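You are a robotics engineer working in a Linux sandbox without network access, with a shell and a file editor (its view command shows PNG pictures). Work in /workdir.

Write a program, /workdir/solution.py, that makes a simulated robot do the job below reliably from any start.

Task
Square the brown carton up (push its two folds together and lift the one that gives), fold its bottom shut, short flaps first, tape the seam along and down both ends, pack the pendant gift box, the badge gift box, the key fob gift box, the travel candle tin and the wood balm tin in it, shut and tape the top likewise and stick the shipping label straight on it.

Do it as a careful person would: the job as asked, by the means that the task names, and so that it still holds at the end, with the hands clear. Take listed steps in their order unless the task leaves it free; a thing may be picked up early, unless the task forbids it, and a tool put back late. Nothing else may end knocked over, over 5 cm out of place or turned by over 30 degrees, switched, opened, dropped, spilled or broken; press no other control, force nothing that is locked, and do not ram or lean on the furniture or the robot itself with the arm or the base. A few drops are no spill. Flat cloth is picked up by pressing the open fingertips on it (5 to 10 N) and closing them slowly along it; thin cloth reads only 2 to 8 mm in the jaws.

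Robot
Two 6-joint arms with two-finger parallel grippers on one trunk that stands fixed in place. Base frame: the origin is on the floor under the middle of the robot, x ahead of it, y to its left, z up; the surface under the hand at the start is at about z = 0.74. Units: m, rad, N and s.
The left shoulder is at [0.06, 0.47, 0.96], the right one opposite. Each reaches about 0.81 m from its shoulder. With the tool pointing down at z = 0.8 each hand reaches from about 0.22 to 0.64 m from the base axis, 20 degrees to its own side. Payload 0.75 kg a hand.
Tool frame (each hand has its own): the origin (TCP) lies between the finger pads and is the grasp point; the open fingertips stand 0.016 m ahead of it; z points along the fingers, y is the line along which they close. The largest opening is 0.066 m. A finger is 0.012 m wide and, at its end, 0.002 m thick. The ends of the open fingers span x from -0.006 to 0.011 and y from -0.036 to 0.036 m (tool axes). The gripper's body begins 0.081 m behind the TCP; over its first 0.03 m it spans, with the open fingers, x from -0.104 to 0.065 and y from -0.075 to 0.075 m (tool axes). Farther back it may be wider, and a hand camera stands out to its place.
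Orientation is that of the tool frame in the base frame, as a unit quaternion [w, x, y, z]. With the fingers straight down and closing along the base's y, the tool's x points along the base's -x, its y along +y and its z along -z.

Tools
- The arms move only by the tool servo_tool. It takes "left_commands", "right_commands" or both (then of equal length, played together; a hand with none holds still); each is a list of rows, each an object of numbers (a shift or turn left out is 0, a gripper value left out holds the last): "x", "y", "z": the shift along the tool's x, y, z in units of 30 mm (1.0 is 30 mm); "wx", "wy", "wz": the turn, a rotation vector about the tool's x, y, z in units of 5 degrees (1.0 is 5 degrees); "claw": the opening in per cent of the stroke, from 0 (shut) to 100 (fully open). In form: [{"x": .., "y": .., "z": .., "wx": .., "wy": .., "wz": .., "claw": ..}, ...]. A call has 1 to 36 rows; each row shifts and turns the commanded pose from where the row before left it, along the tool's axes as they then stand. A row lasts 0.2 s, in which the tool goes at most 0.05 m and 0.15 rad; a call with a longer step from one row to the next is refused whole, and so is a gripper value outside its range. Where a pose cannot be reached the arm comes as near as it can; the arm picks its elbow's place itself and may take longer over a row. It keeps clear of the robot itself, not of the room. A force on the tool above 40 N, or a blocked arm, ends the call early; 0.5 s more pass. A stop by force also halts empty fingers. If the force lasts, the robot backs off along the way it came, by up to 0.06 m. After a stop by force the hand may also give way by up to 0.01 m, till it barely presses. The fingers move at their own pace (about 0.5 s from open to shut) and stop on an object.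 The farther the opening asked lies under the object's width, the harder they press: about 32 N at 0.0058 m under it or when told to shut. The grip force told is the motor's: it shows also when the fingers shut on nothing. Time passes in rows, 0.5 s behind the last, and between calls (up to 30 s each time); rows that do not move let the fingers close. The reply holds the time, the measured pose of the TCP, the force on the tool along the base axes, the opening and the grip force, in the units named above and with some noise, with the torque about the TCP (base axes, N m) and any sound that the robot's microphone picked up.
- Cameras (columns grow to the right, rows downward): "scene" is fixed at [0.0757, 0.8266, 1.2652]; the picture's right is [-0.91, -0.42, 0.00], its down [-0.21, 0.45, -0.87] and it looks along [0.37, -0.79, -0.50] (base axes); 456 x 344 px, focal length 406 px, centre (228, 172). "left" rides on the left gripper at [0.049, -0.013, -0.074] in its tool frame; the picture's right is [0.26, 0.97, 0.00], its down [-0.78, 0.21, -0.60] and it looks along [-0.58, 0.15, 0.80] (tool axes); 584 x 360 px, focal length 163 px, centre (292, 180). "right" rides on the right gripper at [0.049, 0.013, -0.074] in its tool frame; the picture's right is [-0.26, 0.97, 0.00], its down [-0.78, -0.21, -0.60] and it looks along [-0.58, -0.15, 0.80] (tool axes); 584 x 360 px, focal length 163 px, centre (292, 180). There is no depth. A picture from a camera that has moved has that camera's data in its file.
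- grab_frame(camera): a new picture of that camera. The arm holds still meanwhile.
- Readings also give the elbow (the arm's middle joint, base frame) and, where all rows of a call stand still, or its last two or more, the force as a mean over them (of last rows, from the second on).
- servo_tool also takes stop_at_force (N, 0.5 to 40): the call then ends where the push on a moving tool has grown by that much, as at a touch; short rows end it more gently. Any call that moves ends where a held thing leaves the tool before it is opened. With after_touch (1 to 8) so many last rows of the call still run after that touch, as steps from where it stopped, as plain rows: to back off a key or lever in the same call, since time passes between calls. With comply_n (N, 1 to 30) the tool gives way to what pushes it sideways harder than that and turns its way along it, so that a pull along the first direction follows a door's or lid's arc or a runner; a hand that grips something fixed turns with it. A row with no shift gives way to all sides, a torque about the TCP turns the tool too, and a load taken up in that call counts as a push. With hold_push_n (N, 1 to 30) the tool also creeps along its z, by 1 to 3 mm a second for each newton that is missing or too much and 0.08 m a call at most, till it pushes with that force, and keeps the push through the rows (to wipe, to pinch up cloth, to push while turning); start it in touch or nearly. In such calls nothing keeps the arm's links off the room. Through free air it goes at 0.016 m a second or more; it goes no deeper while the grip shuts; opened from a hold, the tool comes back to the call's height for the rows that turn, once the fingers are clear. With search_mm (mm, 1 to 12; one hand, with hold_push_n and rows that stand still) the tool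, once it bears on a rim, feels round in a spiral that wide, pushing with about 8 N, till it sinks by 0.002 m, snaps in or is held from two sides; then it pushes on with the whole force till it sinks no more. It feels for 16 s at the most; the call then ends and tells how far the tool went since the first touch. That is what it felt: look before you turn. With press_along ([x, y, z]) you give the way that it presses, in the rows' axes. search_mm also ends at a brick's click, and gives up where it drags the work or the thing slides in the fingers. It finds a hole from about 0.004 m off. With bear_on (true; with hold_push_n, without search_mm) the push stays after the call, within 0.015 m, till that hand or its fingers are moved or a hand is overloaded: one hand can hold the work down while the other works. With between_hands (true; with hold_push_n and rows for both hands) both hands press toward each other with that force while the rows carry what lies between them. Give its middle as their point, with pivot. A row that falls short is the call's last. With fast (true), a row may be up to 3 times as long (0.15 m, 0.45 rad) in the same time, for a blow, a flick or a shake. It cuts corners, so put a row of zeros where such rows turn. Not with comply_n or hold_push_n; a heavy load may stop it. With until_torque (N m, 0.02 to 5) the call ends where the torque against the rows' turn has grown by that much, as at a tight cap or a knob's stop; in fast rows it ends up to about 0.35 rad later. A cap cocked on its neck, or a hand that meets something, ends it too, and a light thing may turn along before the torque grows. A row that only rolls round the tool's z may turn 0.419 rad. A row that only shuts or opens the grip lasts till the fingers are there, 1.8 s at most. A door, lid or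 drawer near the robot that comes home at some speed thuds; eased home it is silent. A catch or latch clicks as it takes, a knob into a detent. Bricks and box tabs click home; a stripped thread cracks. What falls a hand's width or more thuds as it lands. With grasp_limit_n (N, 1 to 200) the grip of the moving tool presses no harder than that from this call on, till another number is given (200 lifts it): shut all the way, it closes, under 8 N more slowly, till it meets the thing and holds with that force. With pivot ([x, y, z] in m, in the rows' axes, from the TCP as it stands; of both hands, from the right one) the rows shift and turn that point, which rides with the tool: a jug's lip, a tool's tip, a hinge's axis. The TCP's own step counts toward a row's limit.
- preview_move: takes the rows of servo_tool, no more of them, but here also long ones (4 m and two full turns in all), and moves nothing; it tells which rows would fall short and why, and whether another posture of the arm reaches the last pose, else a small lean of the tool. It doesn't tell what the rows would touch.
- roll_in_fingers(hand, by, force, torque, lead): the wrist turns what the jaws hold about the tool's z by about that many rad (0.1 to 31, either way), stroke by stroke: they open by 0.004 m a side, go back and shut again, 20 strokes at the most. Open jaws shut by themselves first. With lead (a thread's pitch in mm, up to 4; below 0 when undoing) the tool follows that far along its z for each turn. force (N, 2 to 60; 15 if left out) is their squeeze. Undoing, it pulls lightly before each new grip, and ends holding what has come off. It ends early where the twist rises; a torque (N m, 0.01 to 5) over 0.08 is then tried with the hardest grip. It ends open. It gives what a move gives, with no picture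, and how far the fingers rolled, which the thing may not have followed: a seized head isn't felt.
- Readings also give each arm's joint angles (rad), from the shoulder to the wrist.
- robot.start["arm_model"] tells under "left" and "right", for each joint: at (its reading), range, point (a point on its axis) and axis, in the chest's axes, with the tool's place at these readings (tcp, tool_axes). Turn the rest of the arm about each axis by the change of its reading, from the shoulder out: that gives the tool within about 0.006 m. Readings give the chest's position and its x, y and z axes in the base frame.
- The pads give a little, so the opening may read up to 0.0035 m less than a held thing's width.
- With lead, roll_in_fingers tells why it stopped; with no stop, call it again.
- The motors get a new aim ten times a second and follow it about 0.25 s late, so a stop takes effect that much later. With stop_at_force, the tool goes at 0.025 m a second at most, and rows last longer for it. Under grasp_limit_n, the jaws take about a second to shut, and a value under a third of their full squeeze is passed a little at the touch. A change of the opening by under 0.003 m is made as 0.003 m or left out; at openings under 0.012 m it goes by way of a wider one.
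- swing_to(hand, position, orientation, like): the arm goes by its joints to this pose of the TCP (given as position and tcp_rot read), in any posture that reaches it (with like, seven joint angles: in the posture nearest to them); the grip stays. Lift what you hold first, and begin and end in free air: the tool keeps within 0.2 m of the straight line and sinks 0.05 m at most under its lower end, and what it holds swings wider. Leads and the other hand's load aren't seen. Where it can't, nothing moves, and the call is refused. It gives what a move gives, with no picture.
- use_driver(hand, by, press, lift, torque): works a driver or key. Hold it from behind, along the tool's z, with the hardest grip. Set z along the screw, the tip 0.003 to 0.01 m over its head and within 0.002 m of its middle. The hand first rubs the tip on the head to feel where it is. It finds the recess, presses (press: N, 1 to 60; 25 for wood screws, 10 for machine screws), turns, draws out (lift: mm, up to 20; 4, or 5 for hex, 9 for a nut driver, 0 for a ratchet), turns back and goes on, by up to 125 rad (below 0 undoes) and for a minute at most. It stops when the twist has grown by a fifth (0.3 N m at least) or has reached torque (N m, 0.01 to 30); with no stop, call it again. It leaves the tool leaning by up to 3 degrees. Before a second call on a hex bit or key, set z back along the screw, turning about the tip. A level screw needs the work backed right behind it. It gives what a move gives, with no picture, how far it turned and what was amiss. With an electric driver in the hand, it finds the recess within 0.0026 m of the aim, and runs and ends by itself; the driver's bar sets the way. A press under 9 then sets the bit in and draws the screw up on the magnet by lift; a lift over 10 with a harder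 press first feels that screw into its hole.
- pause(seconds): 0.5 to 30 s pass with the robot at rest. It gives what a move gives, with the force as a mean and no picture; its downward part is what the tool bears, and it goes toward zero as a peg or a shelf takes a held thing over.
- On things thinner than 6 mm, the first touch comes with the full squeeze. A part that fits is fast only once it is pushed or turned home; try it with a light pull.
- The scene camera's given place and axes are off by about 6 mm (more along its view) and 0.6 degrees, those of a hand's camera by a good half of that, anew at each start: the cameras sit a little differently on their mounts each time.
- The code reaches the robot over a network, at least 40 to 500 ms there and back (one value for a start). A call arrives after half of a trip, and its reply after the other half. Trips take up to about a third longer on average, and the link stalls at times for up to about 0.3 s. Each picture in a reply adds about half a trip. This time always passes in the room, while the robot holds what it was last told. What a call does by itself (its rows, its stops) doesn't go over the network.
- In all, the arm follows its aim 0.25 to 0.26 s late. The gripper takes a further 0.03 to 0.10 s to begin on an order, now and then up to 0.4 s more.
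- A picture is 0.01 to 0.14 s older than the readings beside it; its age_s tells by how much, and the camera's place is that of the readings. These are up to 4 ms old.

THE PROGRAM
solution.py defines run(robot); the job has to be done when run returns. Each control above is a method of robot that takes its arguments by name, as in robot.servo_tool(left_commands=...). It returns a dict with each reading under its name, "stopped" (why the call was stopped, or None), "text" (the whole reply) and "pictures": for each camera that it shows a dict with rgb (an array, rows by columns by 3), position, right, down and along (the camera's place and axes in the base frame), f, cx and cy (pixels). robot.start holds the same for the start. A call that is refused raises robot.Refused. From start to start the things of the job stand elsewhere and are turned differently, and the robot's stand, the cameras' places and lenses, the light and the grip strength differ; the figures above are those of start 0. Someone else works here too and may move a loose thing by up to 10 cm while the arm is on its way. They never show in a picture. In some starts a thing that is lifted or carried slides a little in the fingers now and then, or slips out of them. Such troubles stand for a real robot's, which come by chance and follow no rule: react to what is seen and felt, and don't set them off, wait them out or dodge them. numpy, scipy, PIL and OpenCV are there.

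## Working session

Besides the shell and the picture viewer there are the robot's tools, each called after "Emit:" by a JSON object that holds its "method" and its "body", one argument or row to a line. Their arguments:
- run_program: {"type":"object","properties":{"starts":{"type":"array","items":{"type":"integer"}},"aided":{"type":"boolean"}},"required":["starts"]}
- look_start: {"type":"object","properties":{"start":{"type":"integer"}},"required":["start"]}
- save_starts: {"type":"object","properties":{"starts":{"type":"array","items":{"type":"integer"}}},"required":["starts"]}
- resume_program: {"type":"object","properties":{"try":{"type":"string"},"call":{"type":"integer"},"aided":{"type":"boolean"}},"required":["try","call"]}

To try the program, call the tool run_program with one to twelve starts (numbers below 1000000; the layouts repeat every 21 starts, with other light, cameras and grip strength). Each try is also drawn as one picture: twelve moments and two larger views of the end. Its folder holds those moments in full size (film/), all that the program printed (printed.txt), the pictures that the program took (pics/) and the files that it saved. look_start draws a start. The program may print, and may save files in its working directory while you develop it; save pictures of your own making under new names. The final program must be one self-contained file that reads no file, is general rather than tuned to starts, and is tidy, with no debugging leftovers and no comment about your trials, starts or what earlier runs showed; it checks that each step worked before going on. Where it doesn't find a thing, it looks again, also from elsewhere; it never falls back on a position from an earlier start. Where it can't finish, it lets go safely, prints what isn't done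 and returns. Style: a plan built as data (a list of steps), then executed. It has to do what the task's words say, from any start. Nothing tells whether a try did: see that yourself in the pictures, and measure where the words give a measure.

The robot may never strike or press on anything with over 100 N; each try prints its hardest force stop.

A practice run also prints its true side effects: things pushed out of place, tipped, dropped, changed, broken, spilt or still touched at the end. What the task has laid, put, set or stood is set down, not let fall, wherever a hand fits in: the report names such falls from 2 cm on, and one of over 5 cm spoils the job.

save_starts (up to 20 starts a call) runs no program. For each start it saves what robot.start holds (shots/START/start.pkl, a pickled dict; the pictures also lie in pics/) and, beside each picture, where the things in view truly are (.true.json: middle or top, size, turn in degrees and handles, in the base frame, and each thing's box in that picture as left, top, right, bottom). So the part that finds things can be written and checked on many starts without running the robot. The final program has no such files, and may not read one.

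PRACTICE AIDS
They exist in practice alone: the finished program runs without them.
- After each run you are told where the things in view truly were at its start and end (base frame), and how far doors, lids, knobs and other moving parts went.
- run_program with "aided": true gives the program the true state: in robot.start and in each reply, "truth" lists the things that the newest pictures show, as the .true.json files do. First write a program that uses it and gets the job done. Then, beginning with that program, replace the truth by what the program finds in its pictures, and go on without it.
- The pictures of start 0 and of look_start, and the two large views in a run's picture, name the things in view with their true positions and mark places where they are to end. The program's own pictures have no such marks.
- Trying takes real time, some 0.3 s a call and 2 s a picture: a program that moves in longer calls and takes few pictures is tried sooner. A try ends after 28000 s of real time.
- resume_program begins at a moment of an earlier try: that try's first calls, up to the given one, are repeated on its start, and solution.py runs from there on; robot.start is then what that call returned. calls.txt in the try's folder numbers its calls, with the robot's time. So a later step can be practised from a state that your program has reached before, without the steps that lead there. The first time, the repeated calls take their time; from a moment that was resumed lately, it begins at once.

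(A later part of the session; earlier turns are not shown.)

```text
truly, parts that move: brown carton back bottom flap turns from 90 (shut) to 0 (open) degrees: 0 at the start, 0 to 90.5 on the way, 90 at the end; brown carton back wall turns from 90 (shut) to 0 (open) degrees: 178 at the start, 45 to 178 on the way, 92.6 at the end; brown carton back top flap turns from 90 (shut) to 0 (open) degrees: 0 at the start, -80.3 to 90.5 on the way, 90.4 at the end; brown carton front bottom flap turns from 90 (shut) to 0 (open) degrees: 0 at the start, 0 to 90.5 on the way, 90.2 at the end; brown carton left bottom flap turns from 90 (shut) to 0 (open) degrees: 0 at the start, 0 to 172 on the way, 94.1 at the end; brown carton left wall turns from 90 (shut) to 0 (open) degrees: 2 at the start, 2 to 135 on the way, 87.4 at the end; brown carton front top flap turns from 90 (shut) to 0 (open) degrees: 0 at the start, -77.3 to 90.5 on the way, 90.5 at the end; brown carton left top flap turns from 90 (shut) to 0 (open) degrees: 0 at the start, 0 to 172 on the way, 98 at the end
ce on the tool passed its limit at 49 N (the re
    # 287 STOP row 5 (right hand): the force on the tool passed its limit at 48 N (the re
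    # 290 STOP row 5 (right hand): the force on the tool passed its limit at 46 N (the re
    # 293 STOP row 5 (right hand): the force on the tool passed its limit at 49 N (the re
Could not tape the bottom: stopped in row 5 (right hand): the force on the tool passed its limit at 49 N (the readings are from after the stop); the commanded pose is now the measured one.
   FAILED at call 295 ['tape:1506', 'lay_strip:1477', 'put_gun_back:1335', 'move:756', 'play:1831', 'play:743']
 >> 296  c 413,-89,866 y46 e -6,3,-0 1.1 w 87.4 ft 2
 m0.73R45/f4/g21.8 R26/f1/g21.8 R12/f2/g21.8 R6/f5/g21.9 R25/f4/g21.9 R43/f4/g22.1     # 437 STOP row 30 (right hand): the force on the tool passed its limit at 44 N (the r
 m0.93 [5] m0.89 [6] z1,-0 m0.96 [7] z-1,-1 m0.89 [8] >> 490  c 363,44,792 y-0 e -2,2,0 -0.9 w 87.5 lb 94
 m0.87 [9]   low 0.96 0 m0.79   shows 0.75 I penda t 0 32,-1,-35 [10]   low 0.76 1 m0.77   shows 0.90 I badge t 0 -38,0,-32 [11]   low 0.73 1 m0.77   shows 0.73 I key f t 0 -30,-1,-5 [12]   low 1.00 1 m0.74   shows 0.93 I trave t 0 37,-5,-3 [13]    # MOVED wood balm 608 595,-412,752 -123.0 -> 609 536,-413,752 -131.0
    # MOVED wood balm 609 536,-413,752 -131.0 -> 610 499,-414,752 -131.0
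   low 0.00 0Could not pack the wood balm tin: the wood balm tin has been moved.
   FAILED at call 612 ['pack:1584', 'pick:1567']
 >> 613  c 362,43,792 y-1 e -2,-0,1 -0.9 w 87.5 lb 94 ft -38 bt -39
 m0.86   low 0.93 0 m0.85   shows 0.79 I wood  t 0 -21,6,18 [14] >> 665  c 361,43,792 y-1 e -2,3,1 -0.7 w 87.5 lb 94 ft -38 bt -39
    # 673 STOP row 1 (right hand): the held thing left the tool; the commanded pose is no
    # 676 STOP row 1 (left hand): the held thing left the tool; the commanded pose is now
    # 677 STOP ft hand): the held thing left the tool; the commanded pose is now the meas
 m0.89 [15] >> 691  c 412,-87,792 y46 e 1,2,0 -1.0 w 87.5 lb 94 ft -38 bt -39 rb 94
 -18 -9(-4)(-5)(-4) |(-3)(-3)(-3) / -24 -12(-6)(-6)(-5)(-4) / m0.85 [16]R44/f4/g21.8 R32/f1/g21.8 R11/f1/g21.8 R7/f4/g21.9 R25/f3/g21.9 R48/f3/g21.9  m0.88 [17]   feeder 0.92 m0.85   hanging [ 1.3  2.4  0.  -3.6] 0.63
 [18]   lying [2.3 0.8 0.2] 1.00
 m0.81   lying [ 3.1 -0.4  0.9] 1.00
   L 908  426,-66,845 yaw -131.0 tilt 0 size 76,114,0 z 844,845 feeder 701,255,777 -87.0 tip 352,156,1030 miss 2,-1,-0 F -4,3,-1 g65.9
 [19] >> 909  c 402,-90,792 y48 e 1,2,1 -0.4 w 87.4

start 45: the program ran to its end; ended at 1114 s after 768 calls; force stops 4, the hardest at 40 N; side effects: none; picture: runs/106_start45/film.png
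truly, at the start (base frame, m): brown carton middle [0.391, 0.121, 0.742], turned -74.0 degrees; pendant gift box middle [0.346, 0.309, 0.753], turned -72.0 degrees; brown carton inside top [0.349, 0.109, 0.818], turned -74.0 degrees; badge gift box middle [0.292, 0.403, 0.756], turned -103.0 degrees; key fob gift box middle [0.441, 0.336, 0.751], turned -98.0 degrees; travel candle tin middle [0.418, 0.423, 0.759], turned -100.0 degrees; wood balm tin middle [0.551, -0.4, 0.752], turned -93.0 degrees; shipping label middle [0.555, 0.34, 0.815], turned -60.0 degrees; brown carton back bottom flap middle [0.348, -0.047, 0.751], turned to 0.0 degrees (shut 90.0, open 0.0); label feeder middle [0.577, 0.353, 0.777], turned -60.0 degrees; brown carton back wall middle [0.433, -0.023, 0.751], turned to 178.0 degrees (shut 90.0, open 0.0); brown carton front bottom flap middle [0.306, 0.097, 0.742], turned to 0.0 degrees (shut 90.0, open 0.0); brown carton left bottom flap middle [0.3, 0.131, 0.748], turned to 0.0 degrees (shut 90.0, open 0.0); brown carton left wall middle [0.382, 0.155, 0.748], turned to 2.0 degrees (shut 90.0, open 0.0); brown carton left top flap middle [0.463, 0.179, 0.748], turned to 0.0 degrees (shut 90.0, open 0.0); brown carton back top flap middle [0.518, 0.002, 0.751], turned to 0.0 degrees (shut 90.0, open 0.0)
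truly, at the end (base frame, m): brown carton middle [0.456, -0.023, 0.792], turned -39.0 degrees; shipping label middle [0.43, -0.061, 0.845], turned -129.0 degrees; red tape gun middle [0.449, -0.279, 0.769], turned 5.0 degrees; brown carton back wall middle [0.364, -0.145, 0.792], turned to 92.5 degrees (shut 90.0, open 0.0); brown carton back top flap middle [0.388, -0.116, 0.843], turned to 90.3 degrees (shut 90.0, open 0.0); label feeder middle [0.577, 0.353, 0.777], turned -60.0 degrees; brown carton right wall middle [0.496, -0.155, 0.792], turned to 87.5 degrees (shut 90.0, open 0.0); brown carton front top flap middle [0.432, -0.052, 0.843], turned to 90.4 degrees (shut 90.0, open 0.0); brown carton left top flap middle [0.353, -0.036, 0.835], turned to 96.1 degrees (shut 90.0, open 0.0)
truly, parts that move: brown carton back bottom flap turns from 90 (shut) to 0 (open) degrees: 0 at the start, 0 to 90.5 on the way, 90 at the end; brown carton back wall turns from 90 (shut) to 0 (open) degrees: 178 at the start, 45 to 178 on the way, 92.5 at the end; brown carton front bottom flap turns from 90 (shut) to 0 (open) degrees: 0 at the start, 0 to 90.5 on the way, 90.2 at the end; brown carton left bottom flap turns from 90 (shut) to 0 (open) degrees: 0 at the start, 0 to 172 on the way, 94 at the end; brown carton left wall turns from 90 (shut) to 0 (open) degrees: 2 at the start, 2 to 135 on the way, 87.5 at the end; brown carton left top flap turns from 90 (shut) to 0 (open) degrees: 0 at the start, 0 to 172 on the way, 96.1 at the end; brown carton back top flap turns from 90 (shut) to 0 (open) degrees: 0 at the start, -79.6 to 90.5 on the way, 90.3 at the end; brown carton front top flap turns from 90 (shut) to 0 (open) degrees: 0 at the start, -73.4 to 90.5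 on the way, 90.4 at the end
 [0] m1.00 m0.99 h6.3 h6.9 span 1 m0.93 [1] >> 81  front [0.42, -0.014, 0.742] yaw -2.0 tilt 0 est [420.2 -12.6 742. ] -2.7 77 w 77.6
 z2,3 m0.94 [2] >> 96  c 382,-1,866 y1 e -0,-2,-0 -0.2 w 88.7
    # 104 STOP row 1 (right hand): the held thing left the tool; the commanded pose is no
 m1.01 [3] >> 118  c 410,-84,866 y47 e -1,0,-0 0.5 w 88.8 rb 96
 | 9 -14 -13 -12 -9(-5)(-5)(-3) 9 8 / 9(3) / m0.96 [4]    # 185 STOP row 2 (right hand): the force on the tool passed its limit at 40 N (the re
    # 188 STOP row 2 (right hand): the force on the tool passed its limit at 40 N (the re
R44/f4/g22.1     # 207 STOP row 1 (right hand): the force on the tool passed its limit at 40 N (the re
R23/f4/g22.1 R7/f4/g22.1 7/f5/g22.7 3/f5/g23.4 R6/f7/g25.0 R27/f4/g25.0 R43/f4/g25.0  m0.86 [5] m0.92 [6] z1,3 m0.84 [7] z0,3 m0.84 [8] >> 356  c 361,48,792 y0 e -2,1,1 -1.5 w 87.5 lb 94
 m0.83 [9]   low 0.71 1 m0.79   shows 0.77 I penda t 0 37,-5,-35 [10]   low 0.57 0 m0.81   shows 0.81 I badge t 0 -39,2,-32 [11]   low 0.65 1 m0.77   shows 0.80 I key f t 0 -29,-1,-5 [12]   low 1.03 1 m0.78   shows 0.86 I trave t 0 40,-3,-3 [13]   low 0.83 0 m0.77   shows 0.81 I wood  t 0 -23,6,18 [14] >> 509  c 358,47,792 y-0 e -2,1,1 -1.3 w 87.5 lb 94 ft -35 bt -39
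    # 517 STOP row 1 (left hand): the held thing left the tool; the commanded pose is now
 m0.91 [15] >> 531  c 414,-81,792 y47 e -0,0,0 -0.8 w 87.5 lt 96 lb 94 ft -35 bt -38 rb 92 rt 96
 -21 -14(-6)(-5) | 8(-3)(-3) / -26 -12(-6)(-6)(-5)(-4) / m0.87 [16]    # 599 STOP row 1 (right hand): the force on the tool passed its limit at 40 N (the re
R42/f3/g22.1 R26/f3/g22.1 R7/f3/g22.1 5/f4/g22.4 7/f4/g23.0 R5/f5/g23.4 R25/f4/g23.4 R46/f1/g23.4  m0.93 [17]   feeder 0.78 m0.94   hanging [-1.8 -0.8  0.1 -5.3] 1.00
 [18]   lying [ 1.6 -1.   0.5] 1.00
 m0.91   lying [ 1.5 -2.9  0.8] 1.00
   L 767  430,-61,845 yaw -129.0 tilt 0 size 76,114,0 z 844,845 feeder 577,353,777 -60.0 tip 349,157,1030 miss -1,-1,-0 F -4,2,-2 g65.6
 [19] >> 768  c 410,-84,792 y51 e -0,1,1 -0.9 w 87.5 lt 96 rt 96

start 50: the program ran to its end; ended at 1397 s after 959 calls; force stops 0; side effects: none; picture: runs/106_start50/film.png
truly, at the start (base frame, m): brown carton middle [0.425, 0.105, 0.742], turned -90.0 degrees; pendant gift box middle [0.31, 0.295, 0.753], turned -86.0 degrees; brown carton inside top [0.38, 0.105, 0.818], turned -90.0 degrees; badge gift box middle [0.315, 0.39, 0.756], turned -96.0 degrees; key fob gift box middle [0.395, 0.3, 0.751], turned -93.0 degrees; travel candle tin middle [0.405, 0.4, 0.759], turned -90.0 degrees; wood balm tin middle [0.435, -0.39, 0.752], turned -90.0 degrees; shipping label middle [0.54, 0.34, 0.815], turned -90.0 degrees; brown carton back bottom flap middle [0.336, -0.045, 0.751], turned to 0.0 degrees (shut 90.0, open 0.0); brown carton front bottom flap middle [0.336, 0.105, 0.742], turned to 0.0 degrees (shut 90.0, open 0.0); brown carton back wall middle [0.425, -0.045, 0.751], turned to 178.0 degrees (shut 90.0, open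 0.0); brown carton left bottom flap middle [0.34, 0.14, 0.748], turned to 0.0 degrees (shut 90.0, open 0.0); brown carton left wall middle [0.425, 0.14, 0.748], turned to 2.0 degrees (shut 90.0, open 0.0); brown carton back top flap middle [0.514, -0.045, 0.751], turned to 0.0 degrees (shut 90.0, open 0.0); brown carton front top flap middle [0.514, 0.105, 0.742], turned to 0.0 degrees (shut 90.0, open 0.0); brown carton left top flap middle [0.51, 0.14, 0.748], turned to 0.0 degrees (shut 90.0, open 0.0)
truly, at the end (base frame, m): brown carton middle [0.453, -0.036, 0.792], turned -43.0 degrees; shipping label middle [0.423, -0.07, 0.845], turned -133.0 degrees; red tape gun middle [0.448, -0.282, 0.769], turned 5.0 degrees; label feeder middle [0.566, 0.34, 0.777], turned -90.0 degrees; brown carton back top flap middle [0.379, -0.124, 0.843], turned to 90.3 degrees (shut 90.0, open 0.0); brown carton back wall middle [0.352, -0.152, 0.792], turned to 92.6 degrees (shut 90.0, open 0.0); brown carton right top flap middle [0.455, -0.146, 0.835], turned to 96.6 degrees (shut 90.0, open 0.0); brown carton right wall middle [0.484, -0.171, 0.792], turned to 87.4 degrees (shut 90.0, open 0.0); brown carton front top flap middle [0.427, -0.064, 0.843], turned to 90.5 degrees (shut 90.0, open 0.0); brown carton left top flap middle [0.35, -0.042, 0.834], turned to 97.6 degrees (shut 90.0, open 0.0)
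truly, parts that move: brown carton back bottom flap turns from 90 (shut) to 0 (open) degrees: 0 at the start, 0 to 90.8 on the way, 90 at the end; brown carton front bottom flap turns from 90 (shut) to 0 (open) degrees: 0 at the start, 0 to 90.8 on the way, 90 at the end; brown carton back wall turns from 90 (shut) to 0 (open) degrees: 178 at the start, 45 to 178 on the way, 92.6 at the end; brown carton left bottom flap turns from 90 (shut) to 0 (open) degrees: 0 at the start, 0 to 172 on the way, 94.4 at the end; brown carton left wall turns from 90 (shut) to 0 (open) degrees: 2 at the start, 2 to 135 on the way, 87.4 at the end; brown carton back top flap turns from 90 (shut) to 0 (open) degrees: 0 at the start, -77.6 to 90.5 on the way, 90.3 at the end; brown carton front top flap turns from 90 (shut) to 0 (open) degrees: 0 at the start, -76.9 to 90.5 on the way, 90.5 at the end; brown carton left top flap turns from 90 (shut) to 0 (open) degrees: 0 at the start, 0 to 172 on the way, 97.6 at the end
 [0] m1.01 m1.00 m1.01 h6.4 span 21 m1.01 h10.0 h6.8 h8.5 span 4 m0.95 [1] >> 122  front [0.419, -0.01, 0.742] yaw -5.0 tilt 0 est [418.3  -9.6 742. ] -3.9 77 w 77.5
 z1,2 m0.98 [2] >> 135  c 382,1,866 y-1 e -0,-1,-0 0.2 w 91.0
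    # 143 STOP row 1 (right hand): the held thing left the tool; the commanded pose is no
 m0.85 [3] >> 157  c 409,-84,866 y47 e 1,1,-0 1.3 w 87.3 lb 111 rb 111
 | / / m0.90 [4]42/f9/g22.5 42/f11/g24.3 R25/f2/g23.4 6/f11/g21.6 R7/f4/g21.9 R25/f4/g21.9 R47/f3/g21.9  m0.89Could not tape the bottom: the tape does not stick all the way.
   FAILED at call 337 ['tape:1508']
 >> 338  c 405,-88,866 y47 e 1,0,-0 1.7 w 87.5
 m0.85R44/f4/g21.9 R29/f2/g21.9 R13/f1/g21.9 R8/f5/g21.9 R25/f4/g21.9 R42/f4/g21.9  m0.88 [5] m0.91 [6] z1,5 m0.89 [7] z1,3 m0.81 [8] >> 518  c 364,47,792 y-0 e -3,-3,0 0.3 w 87.5 lb 94
 m0.89 [9]    # MOVED pendant g 531 310,295,753 -86.0 -> 532 308,274,753 -85.0
    # MOVED pendant g 532 308,274,753 -85.0 -> 533 304,227,753 -85.0
   low 0.00 8Could not pack the pendant gift box: the pendant gift box has been moved.
   FAILED at call 536 ['pack:1584', 'pick:1567']
 >> 537  c 361,44,792 y-0 e -1,-2,1 -0.1 w 87.5 lb 94 bt -38
 m0.92   low 1.00 0 m0.80   shows 0.81 I penda t 0 37,-1,-35 [10]   low 0.84 0 m0.85   shows 0.89 I badge t 0 -33,-2,-32 [11]   low 0.95 0 m0.78   shows 0.75 I key f t 0 -27,-3,-5 [12]   low 1.00 0 m0.82   shows 0.96 I trave t 0 43,-3,-3 [13]   low 0.83 1 m0.82   shows 0.77 I wood  t 0 -19,1,18 [14] >> 702  c 360,45,792 y-1 e 0,-2,0 -0.1 w 87.5 lb 94 ft -37 bt -38 rb 94
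    # 710 STOP row 1 (left hand): the held thing left the tool; the commanded pose is now
 m0.89 [15] >> 724  c 412,-86,792 y46 e 1,1,0 0.1 w 87.5 lb 94 ft -37 bt -38 rb 94
 -9 -9(-6)(-4) |(-3) / -25 -13(-6)(-6)(-5)(-3) / m0.84 [16]R44/f4/g21.9 R25/f2/g21.9 R10/f2/g21.9 R6/f5/g21.9 R25/f5/g21.9 R43/f5/g21.9  m0.88 [17]   feeder 0.94 m0.83   hanging [ 0.9  1.9  0.3 -1.8] 1.00
 [18]   lying [ 1.2 -0.3  0. ] 1.00
 m0.75   lying [ 1.3 -0.4  0.6] 1.00
   L 958  423,-70,845 yaw -133.0 tilt 0 size 76,114,0 z 844,845 feeder 566,340,777 -90.0 tip 349,154,1028 miss -1,-2,-2 F -4,2,-2 g66.0
 [19] >> 959  c 402,-94,792 y47 e 0,2,1 -0.4 w 87.4

start 42: the program ran to its end; ended at 1092 s after 721 calls; force stops 0; side effects: none; picture: runs/106_start42/film.png
truly, at the start (base frame, m): brown carton middle [0.369, 0.123, 0.742], turned -97.0 degrees; pendant gift box middle [0.305, 0.301, 0.753], turned -88.0 degrees; brown carton inside top [0.325, 0.128, 0.818], turned -97.0 degrees; badge gift box middle [0.337, 0.39, 0.756], turned -115.0 degrees; key fob gift box middle [0.374, 0.298, 0.751], turned -90.0 degrees; travel candle tin middle [0.453, 0.42, 0.759], turned -74.0 degrees; wood balm tin middle [0.322, -0.409, 0.752], turned -76.0 degrees; shipping label middle [0.559, 0.384, 0.815], turned -76.0 degrees; brown carton back bottom flap middle [0.262, -0.015, 0.751], turned to 0.0 degrees (shut 90.0, open 0.0); brown carton back wall middle [0.35, -0.026, 0.751], turned to 178.0 degrees (shut 90.0, open 0.0); brown carton front bottom flap middle [0.281, 0.133, 0.742], turned to 0.0 degrees (shut 90.0, open 0.0); brown carton back top flap middle [0.439, -0.037, 0.751], turned to 0.0 degrees (shut 90.0, open 0.0); brown carton left bottom flap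 middle [0.289, 0.168, 0.748], turned to 0.0 degrees (shut 90.0, open 0.0); brown carton left wall middle [0.373, 0.157, 0.748], turned to 2.0 degrees (shut 90.0, open 0.0); brown carton front top flap middle [0.457, 0.112, 0.742], turned to 0.0 degrees (shut 90.0, open 0.0); brown carton left top flap middle [0.457, 0.147, 0.748], turned to 0.0 degrees (shut 90.0, open 0.0)
truly, at the end (base frame, m): brown carton middle [0.458, -0.026, 0.792], turned -43.0 degrees; shipping label middle [0.431, -0.061, 0.845], turned -133.0 degrees; red tape gun middle [0.449, -0.281, 0.769], turned 5.0 degrees; brown carton back top flap middle [0.384, -0.114, 0.843], turned to 90.4 degrees (shut 90.0, open 0.0); brown carton back wall middle [0.358, -0.142, 0.792], turned to 92.4 degrees (shut 90.0, open 0.0); label feeder middle [0.584, 0.39, 0.777], turned -76.0 degrees; brown carton right top flap middle [0.461, -0.136, 0.834], turned to 97.7 degrees (shut 90.0, open 0.0); brown carton right wall middle [0.49, -0.16, 0.792], turned to 87.6 degrees (shut 90.0, open 0.0); brown carton front top flap middle [0.432, -0.054, 0.843], turned to 90.5 degrees (shut 90.0, open 0.0); brown carton left top flap middle [0.355, -0.032, 0.834], turned to 97.7 degrees (shut 90.0, open 0.0)
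truly, parts that move: brown carton back bottom flap turns from 90 (shut) to 0 (open) degrees: 0 at the start, 0 to 90.5 on the way, 90 at the end; brown carton back wall turns from 90 (shut) to 0 (open) degrees: 178 at the start, 45 to 178 on the way, 92.4 at the end; brown carton front bottom flap turns from 90 (shut) to 0 (open) degrees: 0 at the start, 0 to 90.5 on the way, 90.2 at the end; brown carton back top flap turns from 90 (shut) to 0 (open) degrees: 0 at the start, -79.5 to 90.5 on the way, 90.4 at the end; brown carton left bottom flap turns from 90 (shut) to 0 (open) degrees: 0 at the start, 0 to 172 on the way, 92.1 at the end; brown carton left wall turns from 90 (shut) to 0 (open) degrees: 2 at the start, 2 to 135 on the way, 87.6 at the end; brown carton front top flap turns from 90 (shut) to 0 (open) degrees: 0 at the start, -76.1 to 90.5 on the way, 90.5 at the end; brown carton left top flap turns from 90 (shut) to 0 (open) degrees: 0 at the start, 0 to 172 on the way, 97.7 at the end
 [0] m0.95 m0.99 h6.4 h7.1 span 4 m0.95 [1] >> 82  front [0.413, -0.013, 0.742] yaw -4.0 tilt 0 est [409.3 -14.  742. ] -4.5 77 w 78.1
 z2,3 m1.00 [2] >> 97  c 383,3,866 y-0 e -3,-2,-0 -0.2 w 89.2
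 m0.91 [3] >> 116  c 411,-83,866 y47 e -3,2,-0 -0.7 w 88.8 lb 96
 | -9 -8(-3)(-3)(-3) / / m0.92 [4]R43/f5/g21.9 R26/f4/g21.9 R6/f4/g21.9 R5/f4/g21.9 R25/f4/g22.0 R41/f4/g22.0  m0.86 [5] m0.96 [6] z3,-1 m0.92 [7] z2,0 m0.86 [8] >> 332  c 365,50,792 y1 e -4,-1,1 -1.0 w 87.6 lb 92
 m0.85 [9]   low 0.74 1 m0.75   shows 0.79 I penda t 0 34,-4,-35 [10]   low 0.54 0 m0.75   shows 0.88 I badge t 0 -35,-3,-32 [11]   low 0.62 0 m0.75   shows 0.74 I key f t 0 -30,1,-5 [12]   low 1.00 1 m0.71   shows 0.90 I trave t 0 41,-3,-3 [13]   low 0.83 0 m0.77   shows 0.76 I wood  t 0 -20,2,18 [14] >> 483  c 364,49,792 y1 e -5,-2,1 -0.9 w 87.6 lb 92 ft -37 bt -39
 m0.90 [15] >> 502  c 414,-81,792 y47 e -4,1,1 -1.6 w 87.6 ft -37 bt -39 rb 93
 -13 -8(-4)(-4)(-4) |(-3)(-3)(-3)(-3)(-3) / -27 -12(-6)(-6)(-5)(-4) / m0.85 [16]R46/f3/g21.9 R28/f3/g21.9 R10/f1/g21.9 R6/f5/g21.9 R25/f4/g22.0 R45/f4/g22.0  m0.90 [17]   feeder 0.81 m0.95   hanging [ 2.7 -2.4 -0.2 -1.8] 1.00
   hanging [-1.8 -0.6 -0.4 -1.3] 1.00
 [18]   lying [ 0.6 -0.2 -0. ] 1.00
 m0.89   lying [ 1.3 -2.2  0.3] 1.00
   L 720  431,-61,845 yaw -133.0 tilt 0 size 76,114,0 z 844,845 feeder 584,390,777 -76.0 tip 350,157,1030 miss -0,-2,-0 F -3,2,-1 g65.5
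 [19] >> 721  c 408,-84,792 y48 e -3,2,1 -1.6 w 87.6

start 24: the program ran to its end; ended at 1279 s after 794 calls; force stops 0; side effects: none; picture: runs/106_start24/film.png
truly, at the start (base frame, m): brown carton middle [0.391, 0.121, 0.742], turned -74.0 degrees; pendant gift box middle [0.346, 0.309, 0.753], turned -72.0 degrees; brown carton inside top [0.349, 0.109, 0.818], turned -74.0 degrees; badge gift box middle [0.292, 0.403, 0.756], turned -103.0 degrees; key fob gift box middle [0.441, 0.336, 0.751], turned -98.0 degrees; travel candle tin middle [0.418, 0.423, 0.759], turned -100.0 degrees; wood balm tin middle [0.551, -0.4, 0.752], turned -93.0 degrees; shipping label middle [0.555, 0.34, 0.815], turned -60.0 degrees; brown carton back bottom flap middle [0.348, -0.047, 0.751], turned to 0.0 degrees (shut 90.0, open 0.0); label feeder middle [0.577, 0.353, 0.777], turned -60.0 degrees; brown carton left wall middle [0.382, 0.155, 0.748], turned to 2.0 degrees (shut 90.0, open 0.0); brown carton front bottom flap middle [0.306, 0.097, 0.742], turned to 0.0 degrees (shut 90.0, open 0.0); brown carton left top flap middle [0.463, 0.179, 0.748], turned to 0.0 degrees (shut 90.0, open 0.0); brown carton back wall middle [0.433, -0.023, 0.751], turned to 178.0 degrees (shut 90.0, open 0.0); brown carton left bottom flap middle [0.3, 0.131, 0.748], turned to 0.0 degrees (shut 90.0, open 0.0); brown carton front top flap middle [0.477, 0.146, 0.742], turned to 0.0 degrees (shut 90.0, open 0.0)
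truly, at the end (base frame, m): brown carton middle [0.438, -0.016, 0.792], turned -39.0 degrees; shipping label middle [0.416, -0.052, 0.845], turned -128.0 degrees; red tape gun middle [0.457, -0.272, 0.769], turned 6.0 degrees; label feeder middle [0.577, 0.353, 0.777], turned -60.0 degrees; brown carton back wall middle [0.347, -0.14, 0.792], turned to 92.5 degrees (shut 90.0, open 0.0); brown carton back top flap middle [0.371, -0.111, 0.843], turned to 90.3 degrees (shut 90.0, open 0.0); brown carton right wall middle [0.48, -0.148, 0.792], turned to 87.5 degrees (shut 90.0, open 0.0); brown carton front top flap middle [0.414, -0.046, 0.843], turned to 90.5 degrees (shut 90.0, open 0.0); brown carton left top flap middle [0.336, -0.031, 0.834], turned to 97.2 degrees (shut 90.0, open 0.0)
truly, parts that move: brown carton back bottom flap turns from 90 (shut) to 0 (open) degrees: 0 at the start, 0 to 90.5 on the way, 90.1 at the end; brown carton left wall turns from 90 (shut) to 0 (open) degrees: 2 at the start, 2 to 135 on the way, 87.5 at the end; brown carton front bottom flap turns from 90 (shut) to 0 (open) degrees: 0 at the start, 0 to 90.5 on the way, 90.1 at the end; brown carton left top flap turns from 90 (shut) to 0 (open) degrees: 0 at the start, 0 to 172 on the way, 97.2 at the end; brown carton back wall turns from 90 (shut) to 0 (open) degrees: 178 at the start, 45 to 178 on the way, 92.5 at the end; brown carton left bottom flap turns from 90 (shut) to 0 (open) degrees: 0 at the start, 0 to 172 on the way, 91.7 at the end; brown carton front top flap turns from 90 (shut) to 0 (open) degrees: 0 at the start, -75.1 to 90.5 on the way, 90.5 at the end; brown carton back top flap turns from 90 (shut) to 0 (open) degrees: 0 at the start, -81.7 to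 90.6 on the way, 90.3 at the end
 [0] m1.01 m1.01 h8.8 h5.7 h6.1 h9.1 h8.1 span 4 m0.97 [1] >> 96  front [0.415, -0.018, 0.742] yaw -3.0 tilt 0 est [417.9 -16.  742. ] -4.0 78 w 79.0
 z0,5 m0.95 [2] >> 111  c 379,2,866 y0 e 2,1,-0 -0.3 w 89.4
 m0.97 [3] >> 130  c 407,-82,866 y47 e 3,-1,-0 0.8 w 88.2 lb 96 rb 96
 |(4)(4) -16 -16 -14 -10(-5)(-5) 9(-3) 10 /(3)(3)(3) / m0.88 [4]R41/f3/g21.9 R26/f4/g22.0 R8/f3/g22.0 R12/f1/g21.9 26/f5/g22.6 26/f5/g23.2 R25/f7/g24.7 R43/f4/g24.5  m0.81 [5] m0.94 [6] z4,4 m0.88 [7] z1,4 m0.89 [8] >> 357  c 362,48,792 y0 e 3,1,1 -1.4 w 87.5 lb 92
 m0.85 [9]   low 0.48 1 m0.81   shows 0.80 I penda t 0 33,-1,-35 [10]   low 0.49 0 m0.75   shows 0.89 I badge t 0 -37,1,-32 [11]   low 0.59 0 m0.71   shows 0.77 I key f t 0 -30,2,-5 [12]   low 1.03 1 m0.84   shows 0.85 I trave t 0 41,-0,-3 [13]   low 0.80 0 m0.83   shows 0.69 I wood  t 0 -20,7,18 [14] >> 514  c 360,48,792 y-1 e 2,2,1 -1.3 w 87.5 lb 92 ft -37 bt -40
    # 522 STOP row 1 (right hand): the held thing left the tool; the commanded pose is no
 m0.90 [15] >> 536  c 406,-75,792 y47 e 2,-1,0 -0.8 w 87.5 lb 92 ft -36 bt -40 rb 92
 -23 -16 -9 -9(-6) |(-6)(-5)(-5)(-5)(-5)(-5) / -33 -18 -14 -14(-6)(-5) 8 -8 -9 -8 -8 / m0.81 [16]R45/f3/g22.0 R29/f1/g22.0 R9/f3/g22.0 5/f5/g22.6 4/f5/g23.0 R3/f7/g24.1 R25/f4/g24.3 R45/f5/g24.9  m0.81 [17]   feeder 0.78 m0.94   hanging [-3.2 -2.7 -0.3 -5.6] 1.00
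   hanging [ 0.6 -0.2  0.4 -3.9] 1.00
 [18]   lying [3.4 0.4 0.3] 1.00
 m0.82   lying [ 3.6 -0.8  1. ] 1.00
   L 793  416,-52,845 yaw -128.0 tilt 0 size 76,114,0 z 844,845 feeder 577,353,777 -60.0 tip 350,159,1030 miss -0,-2,0 F -3,3,-1 g65.9
 [19] >> 794  c 392,-78,792 y52 e 2,-0,1 -1.0 w 87.5

start 51: the program ran to its end; ended at 1200 s after 730 calls; force stops 0; side effects: none; picture: runs/106_start51/film.png
truly, at the start (base frame, m): brown carton middle [0.425, 0.105, 0.742], turned -90.0 degrees; pendant gift box middle [0.31, 0.295, 0.753], turned -86.0 degrees; brown carton inside top [0.38, 0.105, 0.818], turned -90.0 degrees; badge gift box middle [0.315, 0.39, 0.756], turned -96.0 degrees; key fob gift box middle [0.395, 0.3, 0.751], turned -93.0 degrees; travel candle tin middle [0.405, 0.4, 0.759], turned -90.0 degrees; wood balm tin middle [0.435, -0.39, 0.752], turned -90.0 degrees; shipping label middle [0.54, 0.34, 0.815], turned -90.0 degrees; label feeder middle [0.566, 0.34, 0.777], turned -90.0 degrees; brown carton back bottom flap middle [0.336, -0.045, 0.751], turned to 0.0 degrees (shut 90.0, open 0.0); brown carton back wall middle [0.425, -0.045, 0.751], turned to 178.0 degrees (shut 90.0, open 0.0); brown carton front bottom flap middle [0.336, 0.105, 0.742], turned to 0.0 degrees (shut 90.0, open 0.0); brown carton left bottom flap middle [0.34, 0.14, 0.748], turned to 0.0 degrees (shut 90.0, open 0.0); brown carton left wall middle [0.425, 0.14, 0.748], turned to 2.0 degrees (shut 90.0, open 0.0); brown carton back top flap middle [0.514, -0.045, 0.751], turned to 0.0 degrees (shut 90.0, open 0.0); brown carton left top flap middle [0.51, 0.14, 0.748], turned to 0.0 degrees (shut 90.0, open 0.0)
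truly, at the end (base frame, m): brown carton middle [0.46, -0.026, 0.792], turned -42.0 degrees; shipping label middle [0.433, -0.063, 0.845], turned -132.0 degrees; red tape gun middle [0.452, -0.28, 0.769], turned 6.0 degrees; label feeder middle [0.566, 0.34, 0.777], turned -90.0 degrees; brown carton back wall middle [0.363, -0.145, 0.792], turned to 92.5 degrees (shut 90.0, open 0.0); brown carton back top flap middle [0.388, -0.117, 0.843], turned to 90.3 degrees (shut 90.0, open 0.0); brown carton front top flap middle [0.435, -0.055, 0.843], turned to 90.4 degrees (shut 90.0, open 0.0); brown carton left top flap middle [0.357, -0.035, 0.835], turned to 95.8 degrees (shut 90.0, open 0.0)
truly, parts that move: brown carton back bottom flap turns from 90 (shut) to 0 (open) degrees: 0 at the start, 0 to 90.5 on the way, 90 at the end; brown carton back wall turns from 90 (shut) to 0 (open) degrees: 178 at the start, 45 to 178 on the way, 92.5 at the end; brown carton front bottom flap turns from 90 (shut) to 0 (open) degrees: 0 at the start, 0 to 90.5 on the way, 90.2 at the end; brown carton left bottom flap turns from 90 (shut) to 0 (open) degrees: 0 at the start, 0 to 172 on the way, 92.5 at the end; brown carton left wall turns from 90 (shut) to 0 (open) degrees: 2 at the start, 2 to 135 on the way, 87.5 at the end; brown carton back top flap turns from 90 (shut) to 0 (open) degrees: 0 at the start, -79.4 to 90.5 on the way, 90.3 at the end; brown carton left top flap turns from 90 (shut) to 0 (open) degrees: 0 at the start, 0 to 172 on the way, 95.8 at the end; brown carton front top flap turns from 90 (shut) to 0 (open) degrees: 0 at the start, -75.4 to 90.5 on the way, 90.4 at the end
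 [0] m0.97 m0.95 h8.0 span 3 m0.95 [1] >> 72  front [0.41, -0.017, 0.742] yaw -2.0 tilt 0 est [413.3 -16.7 742. ] -2.7 78 w 78.1
 z3,0 m0.95 [2] >> 87  c 378,1,866 y0 e 5,-1,-0 -0.2 w 89.3
 m0.92 [3] >> 106  c 405,-85,866 y46 e 3,-2,-0 0.3 w 88.9 lb 96 rb 96
 | -10 -10 -9(-4)(-3) / / m0.91 [4]R43/f4/g21.8 R24/f4/g21.8 R6/f4/g21.8 R9/f5/g22.4 R25/f4/g22.4 R43/f5/g22.6  m0.84 [5] m0.93 m0.90 [6] z1,0 m0.89 [7] z2,1 m0.80 [8] >> 330  c 356,47,792 y0 e 3,0,1 -0.4 w 87.5 lb 93
 m0.82 [9]   low 0.93 0 m0.79   shows 0.78 I penda t 0 33,-1,-35 [10]   low 0.57 0 m0.76   shows 0.90 I badge t 0 -37,-2,-32 [11]   low 0.69 0 m0.74   shows 0.72 I key f t 0 -31,1,-5 [12]   low 1.00 0 m0.78   shows 0.96 I trave t 0 37,-3,-3 [13]   low 0.83 0 m0.82   shows 0.76 I wood  t 0 -19,5,18 [14] >> 482  c 355,45,792 y1 e 1,3,1 -1.2 w 87.5 lb 93 ft -37 bt -39
 m0.89 [15] >> 501  c 417,-85,792 y47 e 2,-3,1 -0.9 w 87.5 lt 96 ft -37 bt -39 rb 92 rt 96
 -17 -9(-5)(-5)(-4) | / -27 -15(-6)(-6)(-5)(-4) / m0.87 [16]R43/f3/g21.8 R28/f3/g21.8 R7/f4/g21.8 R7/f5/g22.1 R25/f4/g22.1 R44/f5/g22.1  m0.84 [17]   feeder 0.95 m0.88   hanging [ 2.2  3.9  0.5 -2.3] 1.00
   hanging [-0.2  1.  -0.5 -1.7] 1.00
 [18]   lying [0.9 0.4 0.2] 1.00
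 m0.84   lying [ 1.3 -2.2  0.2] 1.00
   L 729  433,-63,845 yaw -132.0 tilt 0 size 76,114,0 z 844,845 feeder 566,340,777 -90.0 tip 349,156,1032 miss -1,-2,2 F -3,2,-1 g65.8
 [19] >> 730  c 411,-86,792 y49 e 2,-2,1 -1.0 w 87.5 lt 96 rt 96
```

```bash
cd /workdir; cat w/src/8_taping.py; head -12 runs/106_start44/printed.txt | cut -c1-260
```

```text
# ---------------------------------------------------------------- taping

GRIP = shift(0.05, 0, -0.005) @ axes(X, -Y, -Z) @ turn(Y, 35)
GUN_HULL = np.vstack([drum(*ROLLER[:2], ROLLER_RADIUS, (-0.029, 0.025))[0], TAPE_ROLL.corners,
                      block((0.06, 0.2), (-0.02, 0.03), (-0.029,))])


def gun_goal(job, gun, push=0 * Z):
    """The right hand's goal that puts the gun at this pose.

    A gun that has cocked in the jaws is left so, and only its roller is brought to its place.
    """
    cocked = turn_about(ROLLER, Z, -np.degrees(np.arcsin(job.gun_in_tool[1, 0])))
    return Goal(gun @ cocked @ inv(job.gun_in_tool), np.array(push, float), apply(job.gun_in_tool, ROLLER))


def reared(lying, t, lift=0):
    """The gun on its way from lying flat (t = 0) to standing on its roller (t = 1).

    It swings to the right of the forearm's line meanwhile, to keep the wrist from passing through straight.
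    """
    swing = np.clip(heading(place(lying) - SHOULDER["right"]) - 33 - heading(lying[:3, 0]), -50, -10)
    gun = lying @ turn_about(HUB, Z, swing * t) @ shift(ROLLER) @ turn(Y, 45 * t) @ turn(X, 55 * t ** 3) @ shift(-ROLLER)
    return shift(0, 0, TABLE + lift - apply(gun, GUN_HULL)[:, 2].min()) @ gun


def see_gun(job):
    """Bring the gun's pose in the hand up to date."""
    rig, known = job.rig, job.gun_in_tool
    if rig.gap("right") < 0.012:
        raise Trouble("the tape gun has slipped from the hand")
    result = fit_world([rig.look("right")], [HANDLE_AND_HUB], lambda x: rig.tool("right") @ nudge(x) @ known,
                       (0.003, 0.002, 0.003, 0.02, 0.08, 0.08), reaches=(40, 30, 20, 12, 6, 4, 4))
    if result.hits < 40:
        raise Trouble("the tape gun is not in the hand as it should be")
    job.gun_in_tool = nudge(result.x) @ known


def take_gun(job):
    """Grip the handle and rear the gun up on its roller, since it would twist out if lifted flat."""
    rig, arm = job.rig, job.rig.arms["right"]
    lying = approach(job, "right", GUN, lambda pose: Goal(shift(0.09 * Z) @ pose @ GRIP))
    if job.gun_home is None or apart(lying, job.gun_home)[0] > 0.03:
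        job.gun_home = lying
    rig.move({"right": Goal(shift(0.03 * Z) @ lying @ GRIP)}, claw=62)
    rig.settle("right")
    rig.move({"right": Goal(lying @ GRIP)}, step=0.01)
    rig.settle("right")
    rig.grip("right", 0)
    if not 0.015 < rig.gap("right") < 0.026:
        raise Trouble("the hand has missed the tape gun")
    job.gun_in_tool, job.put_back["right"] = inv(rig.tool("right")) @ lying, put_gun_back
    see_gun(job)
    arm.weight, arm.weight_at = GUN_WEIGHT / 2, apply(job.gun_in_tool, GUN_BALANCE)
    rig.move(*[{"right": gun_goal(job, reared(lying, t, 0.002 * t))} for t in np.linspace(0.1, 1, 10)], swivel=0.05)
    arm.weight = GUN_WEIGHT
    rig.move({"right": gun_goal(job, reared(lying, 1, 0.05))})
    see_gun(job)


def put_gun_back(job):
    rig, arm, lying = job.rig, job.rig.arms["right"], job.gun_home
    see_gun(job)
    rig.move({"right": gun_goal(job, reared(lying, 1, 0.05))}, step=0.025)
    see_gun(job)
    rig.move({"right": gun_goal(job, reared(lying, 1, 0.002))}, step=0.012)
    arm.weight = GUN_WEIGHT / 2
    rig.move(*[{"right": gun_goal(job, reared(lying, t, 0.002 * t))} for t in np.linspace(0.9, 0.1, 9)], swivel=0.05)
    see_gun(job)
    rig.move({"right": gun_goal(job, lying)}, swivel=0.05)
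    arm.weight = 0
    job.put_back.clear()
    rig.grip("right", 70)
    rig.nudge(right=vec(-0.01, 0, 0.09))


@dataclass(frozen=True)
class Spot:
    """A point of the tape's way, in the carton's level frame, and how far the gun leans ahead there.

    `facing` is 0 on the first end wall, 90 on top and 180 on the last.
    """
    along_seam: float
    height: float
    facing: float
    lean: float

    def point(self):
        return vec(0, self.along_seam, self.height)

    def normal(self):
        return vec(0, -cos(self.facing), sin(self.facing))


FIRST_WALL = [Spot(-END, TOP - depth, 0, lean) for depth, lean in ((0.044, -52), (0.026, -54), (0.008, -55))]
FIRST_EDGE = [Spot(-END, TOP, facing, lean) for facing, lean in ((0, -54), (30, -36), (60, -18), (90, 0))]
SEAM = [Spot(s, TOP, 90, max(0, 100 * s)) for s in np.linspace(-0.1, 0.1, 11)]
LAST_EDGE = [Spot(END, TOP, facing, lean) for facing, lean in ((90, 10), (120, 27), (150, 44), (180, 60))]
LAST_WALL = [Spot(END, TOP - depth, 180, 60) for depth in (0.007, 0.026, 0.044)]


def rolling(job, spot, force=0, clear=0):
    """The stage with the roller pressed on a spot, or held clear of it."""
    deck, roller = job.carton.deck(), spot.point() + spot.normal() * (ROLLER_RADIUS + 0.001 + clear)
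    gun = deck @ shift(roller) @ turn(X, -spot.lean) @ axes(-Z, -Y, -X) @ shift(-ROLLER)
    return {"right": gun_goal(job, gun, along(deck, -force * spot.normal()))}


def dab(job, spot):
    """Press the roller on a spot of a wall, ever harder, till the tape is heard to run.

    Each time the gun gives in the jaws, it is lifted off and sighted anew.
    """
    rig, forces = job.rig, [1, 2, 3, 3, 4, 4, 5, 5, 7, 9, 11]
    while forces:
        rig.move(rolling(job, spot, clear=0.008), step=0.01, swivel=0.06)
        see_gun(job)
        rig.move(rolling(job, spot, clear=0.008))
        rig.settle("right")
        rig.heard("rip")
        gap, aim = rig.gap("right"), spot
        while forces and rig.gap("right") < gap + 0.0006:
            force = forces.pop(0)
            rig.move(rolling(job, aim, force), step=0.004)
            too_high = aim.height + rig.miss("right")[2] - spot.height
            if rig.heard("rip"):
                print('R', end='')
                forces.clear()
            else:
                aim = replace(aim, height=aim.height - 0.6 * too_high)
        print("%.0f/f%d/g%.1f" % ((TOP - spot.height - too_high) * 1e3, force, rig.gap("right") * 1e3), end=" ")
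        rig.move(rolling(job, aim), rolling(job, aim, clear=0.008), step=0.008)


def stroke(job, spots):
    """Roll the tape on along the top."""
    rig = job.rig
    rig.move(rolling(job, spots[0], clear=0.008), step=0.015)
    see_gun(job)
    rig.move(rolling(job, spots[0], clear=0.008))
    rig.settle("right")
    rig.move(rolling(job, spots[0]), rolling(job, spots[0], 6), step=0.004)
    rig.move(*[rolling(job, spot, 6) for spot in spots[1:]], step=0.007)
    rig.move(rolling(job, spots[-1]), rolling(job, spots[-1], clear=0.008), step=0.008)


def hold_seam(job):
    """Press both long flaps down, one with each finger of the left hand."""
    rig, deck = job.rig, job.carton.deck()

    def holding(height, force=0):
        way = pointing(vec(0, -sin(36), -cos(36)), Y)
        return {"left": tip(vec(0, 0.07, TOP + height), way, -Z * force).moved(deck)}

    rig.travel(holding(0.1), claw=90)
    rig.move(holding(0.06))
    rig.settle("left")
    rig.move(holding(0.04, 4), holding(0.002, 12), holding(0.002, 22), step=0.008)
    if abs(rig.miss("left")[2]) > 0.012:
        raise Trouble("the long flaps do not lie flat")


def hold_flap(job):
    """Move the left hand out of the gun's way, to press on the far flap alone."""
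    rig, deck = job.rig, job.carton.deck()

    def holding(height, force=0):
        way = pointing(tilted(DOWN, 50, 48)[:3, 2], -X)
        return {"left": tip(vec(0.058, 0.02, TOP + height), way, -Z * force).moved(deck)}

    rig.nudge(left=along(deck, vec(0, 0, 0.001)))
    rig.nudge(left=along(deck, vec(0.01, 0.03, 0.05)))
    rig.travel(holding(0.05), claw=0)
    rig.move(holding(0.002), holding(0.002, 18), step=0.012)


def cut(job):
    """Tip the gun back, so that the tape lies over the blade, and draw it away till the tape parts."""
    rig, spot = job.rig, Spot(END, TOP - 0.05, 180, 35)
    rig.heard("snap")
    rig.move(rolling(job, spot, clear=0.025), step=0.01, swivel=0.05)
    for height in (0.05, 0.08, 0.11):
        rig.move(rolling(job, replace(spot, height=TOP + height), clear=0.025), step=0.015)
        if rig.heard("snap"):
            return


def lay_strip(job):
    """Lay a strip up one end wall, along the seam and down the other."""
    rig, waiting = job.rig, Spot(-END - 0.06, TOP + 0.02, 90, 0)
    locate(job, GUN, ["right"])
    hold_seam(job)
    take_gun(job)
    rig.move(rolling(job, waiting), step=0.025)
    rig.move(rolling(job, FIRST_WALL[0], clear=0.025), step=0.025)
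    for spot in FIRST_WALL:
        dab(job, spot)
    rig.move(*[rolling(job, spot, clear=0.01) for spot in FIRST_EDGE], swivel=0.035)
    stroke(job, SEAM[:6])
    hold_flap(job)
    stroke(job, SEAM[4:])
    rig.move(*[rolling(job, spot, clear=0.01) for spot in LAST_EDGE], swivel=0.06)
    for spot in LAST_WALL:
        dab(job, spot)
    cut(job)
    rig.nudge(left=Z * 0.001)
    rig.nudge(left=vec(0, 0.1, 0.06))
    rig.travel({"left": REST})
    rig.move(rolling(job, SEAM[5], clear=0.04), rolling(job, waiting), step=0.025)
    put_gun_back(job)
    rig.travel({"right": REST}, claw=100)


def is_taped(job):
    """Look at the seam from both ends; tape shows as a change of colour from the card beside it."""
    watch(job)
    views = track(job, HANDS, [job.carton.folded(LONG, angle) for angle in (90, 49)], flaps=(5, 0))
    if job.carton.long_flaps().min() < 80:
        return False
    rig, deck = job.rig, job.carton.deck()
    rig.travel({"left": tip(vec(0, 0.16, 0.1), pointing(vec(0, -0.4, -1), -Z)).moved(deck),
                "right": tip(vec(0, -0.17, 0.1), pointing(vec(0.5, 0.5, -1), -Z)).moved(deck)})
    views += [rig.look(hand) for hand in HANDS]
    watch(job)

    def taped(spot, view):
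        point = spot.point() - Z * 0.006 * (spot.facing != 90)
        if along(deck, spot.normal()) @ unit(place(view.pose) - apply(deck, point)) < 0.15:
            return False
        pixels = view.pixel(view.local(apply(deck, point + block((-0.045, -0.012, 0.012, 0.045), (0,), (0,)))))[None]
        colours = np.array([sample(image, pixels)[0] for image in (view.u, view.v, np.log(view.bright))])
        change = norm(colours[:, 1:3].mean(1) - colours[:, ::3].mean(1))
        return change > 0.15 and colours[2].min() > -1.2

    return all([any([taped(spot, view) for view in views]) for spot in FIRST_WALL + SEAM + LAST_WALL])


def tape(job):
    lay_strip(job)
    if not is_taped(job):
        raise Trouble("the tape does not stick all the way")
 [0] m1.00 m1.00 h6.0 h8.3 span 0 m0.89 [1] >> 93  front [0.414, -0.016, 0.742] yaw -6.0 tilt 0 est [413.6 -13.8 742. ] -5.7 77 w 77.9
 z1,1 m1.02 [2] >> 108  c 382,-1,866 y-1 e -2,3,-0 -0.1 w 90.0
 m0.94 [3] >> 127  c 411,-89,866 y46 e 1,3,-0 0.6 w 89.1
 | / / m0.95 [4]R43/f4/g21.9 R25/f3/g21.9 R6/f3/g21.9 R7/f4/g21.9 R27/f3/g21.9 R42/f4/g22.1     # 281 STOP row 30 (right hand): the force on the tool passed its limit at 46 N (the r
    # 284 STOP row 5 (right hand): the force on the tool passed its limit at 49 N (the re
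    # 287 STOP row 5 (right hand): the force on the tool passed its limit at 48 N (the re
    # 290 STOP row 5 (right hand): the force on the tool passed its limit at 46 N (the re
    # 293 STOP row 5 (right hand): the force on the tool passed its limit at 49 N (the re
Could not tape the bottom: stopped in row 5 (right hand): the force on the tool passed its limit at 49 N (the readings are from after the stop); the commanded pose is now the measured one.
   FAILED at call 295 ['tape:1506', 'lay_strip:1477', 'put_gun_back:1335', 'move:756', 'play:1831', 'play:743']
 >> 296  c 413,-89,866 y46 e -6,3,-0 1.1 w 87.4 ft 2
 m0.73R45/f4/g21.8 R26/f1/g21.8 R12/f2/g21.8 R6/f5/g21.9 R25/f4/g21.9 R43/f4/g22.1     # 437 STOP row 30 (right hand): the force on the tool passed its limit at 44 N (the r
```

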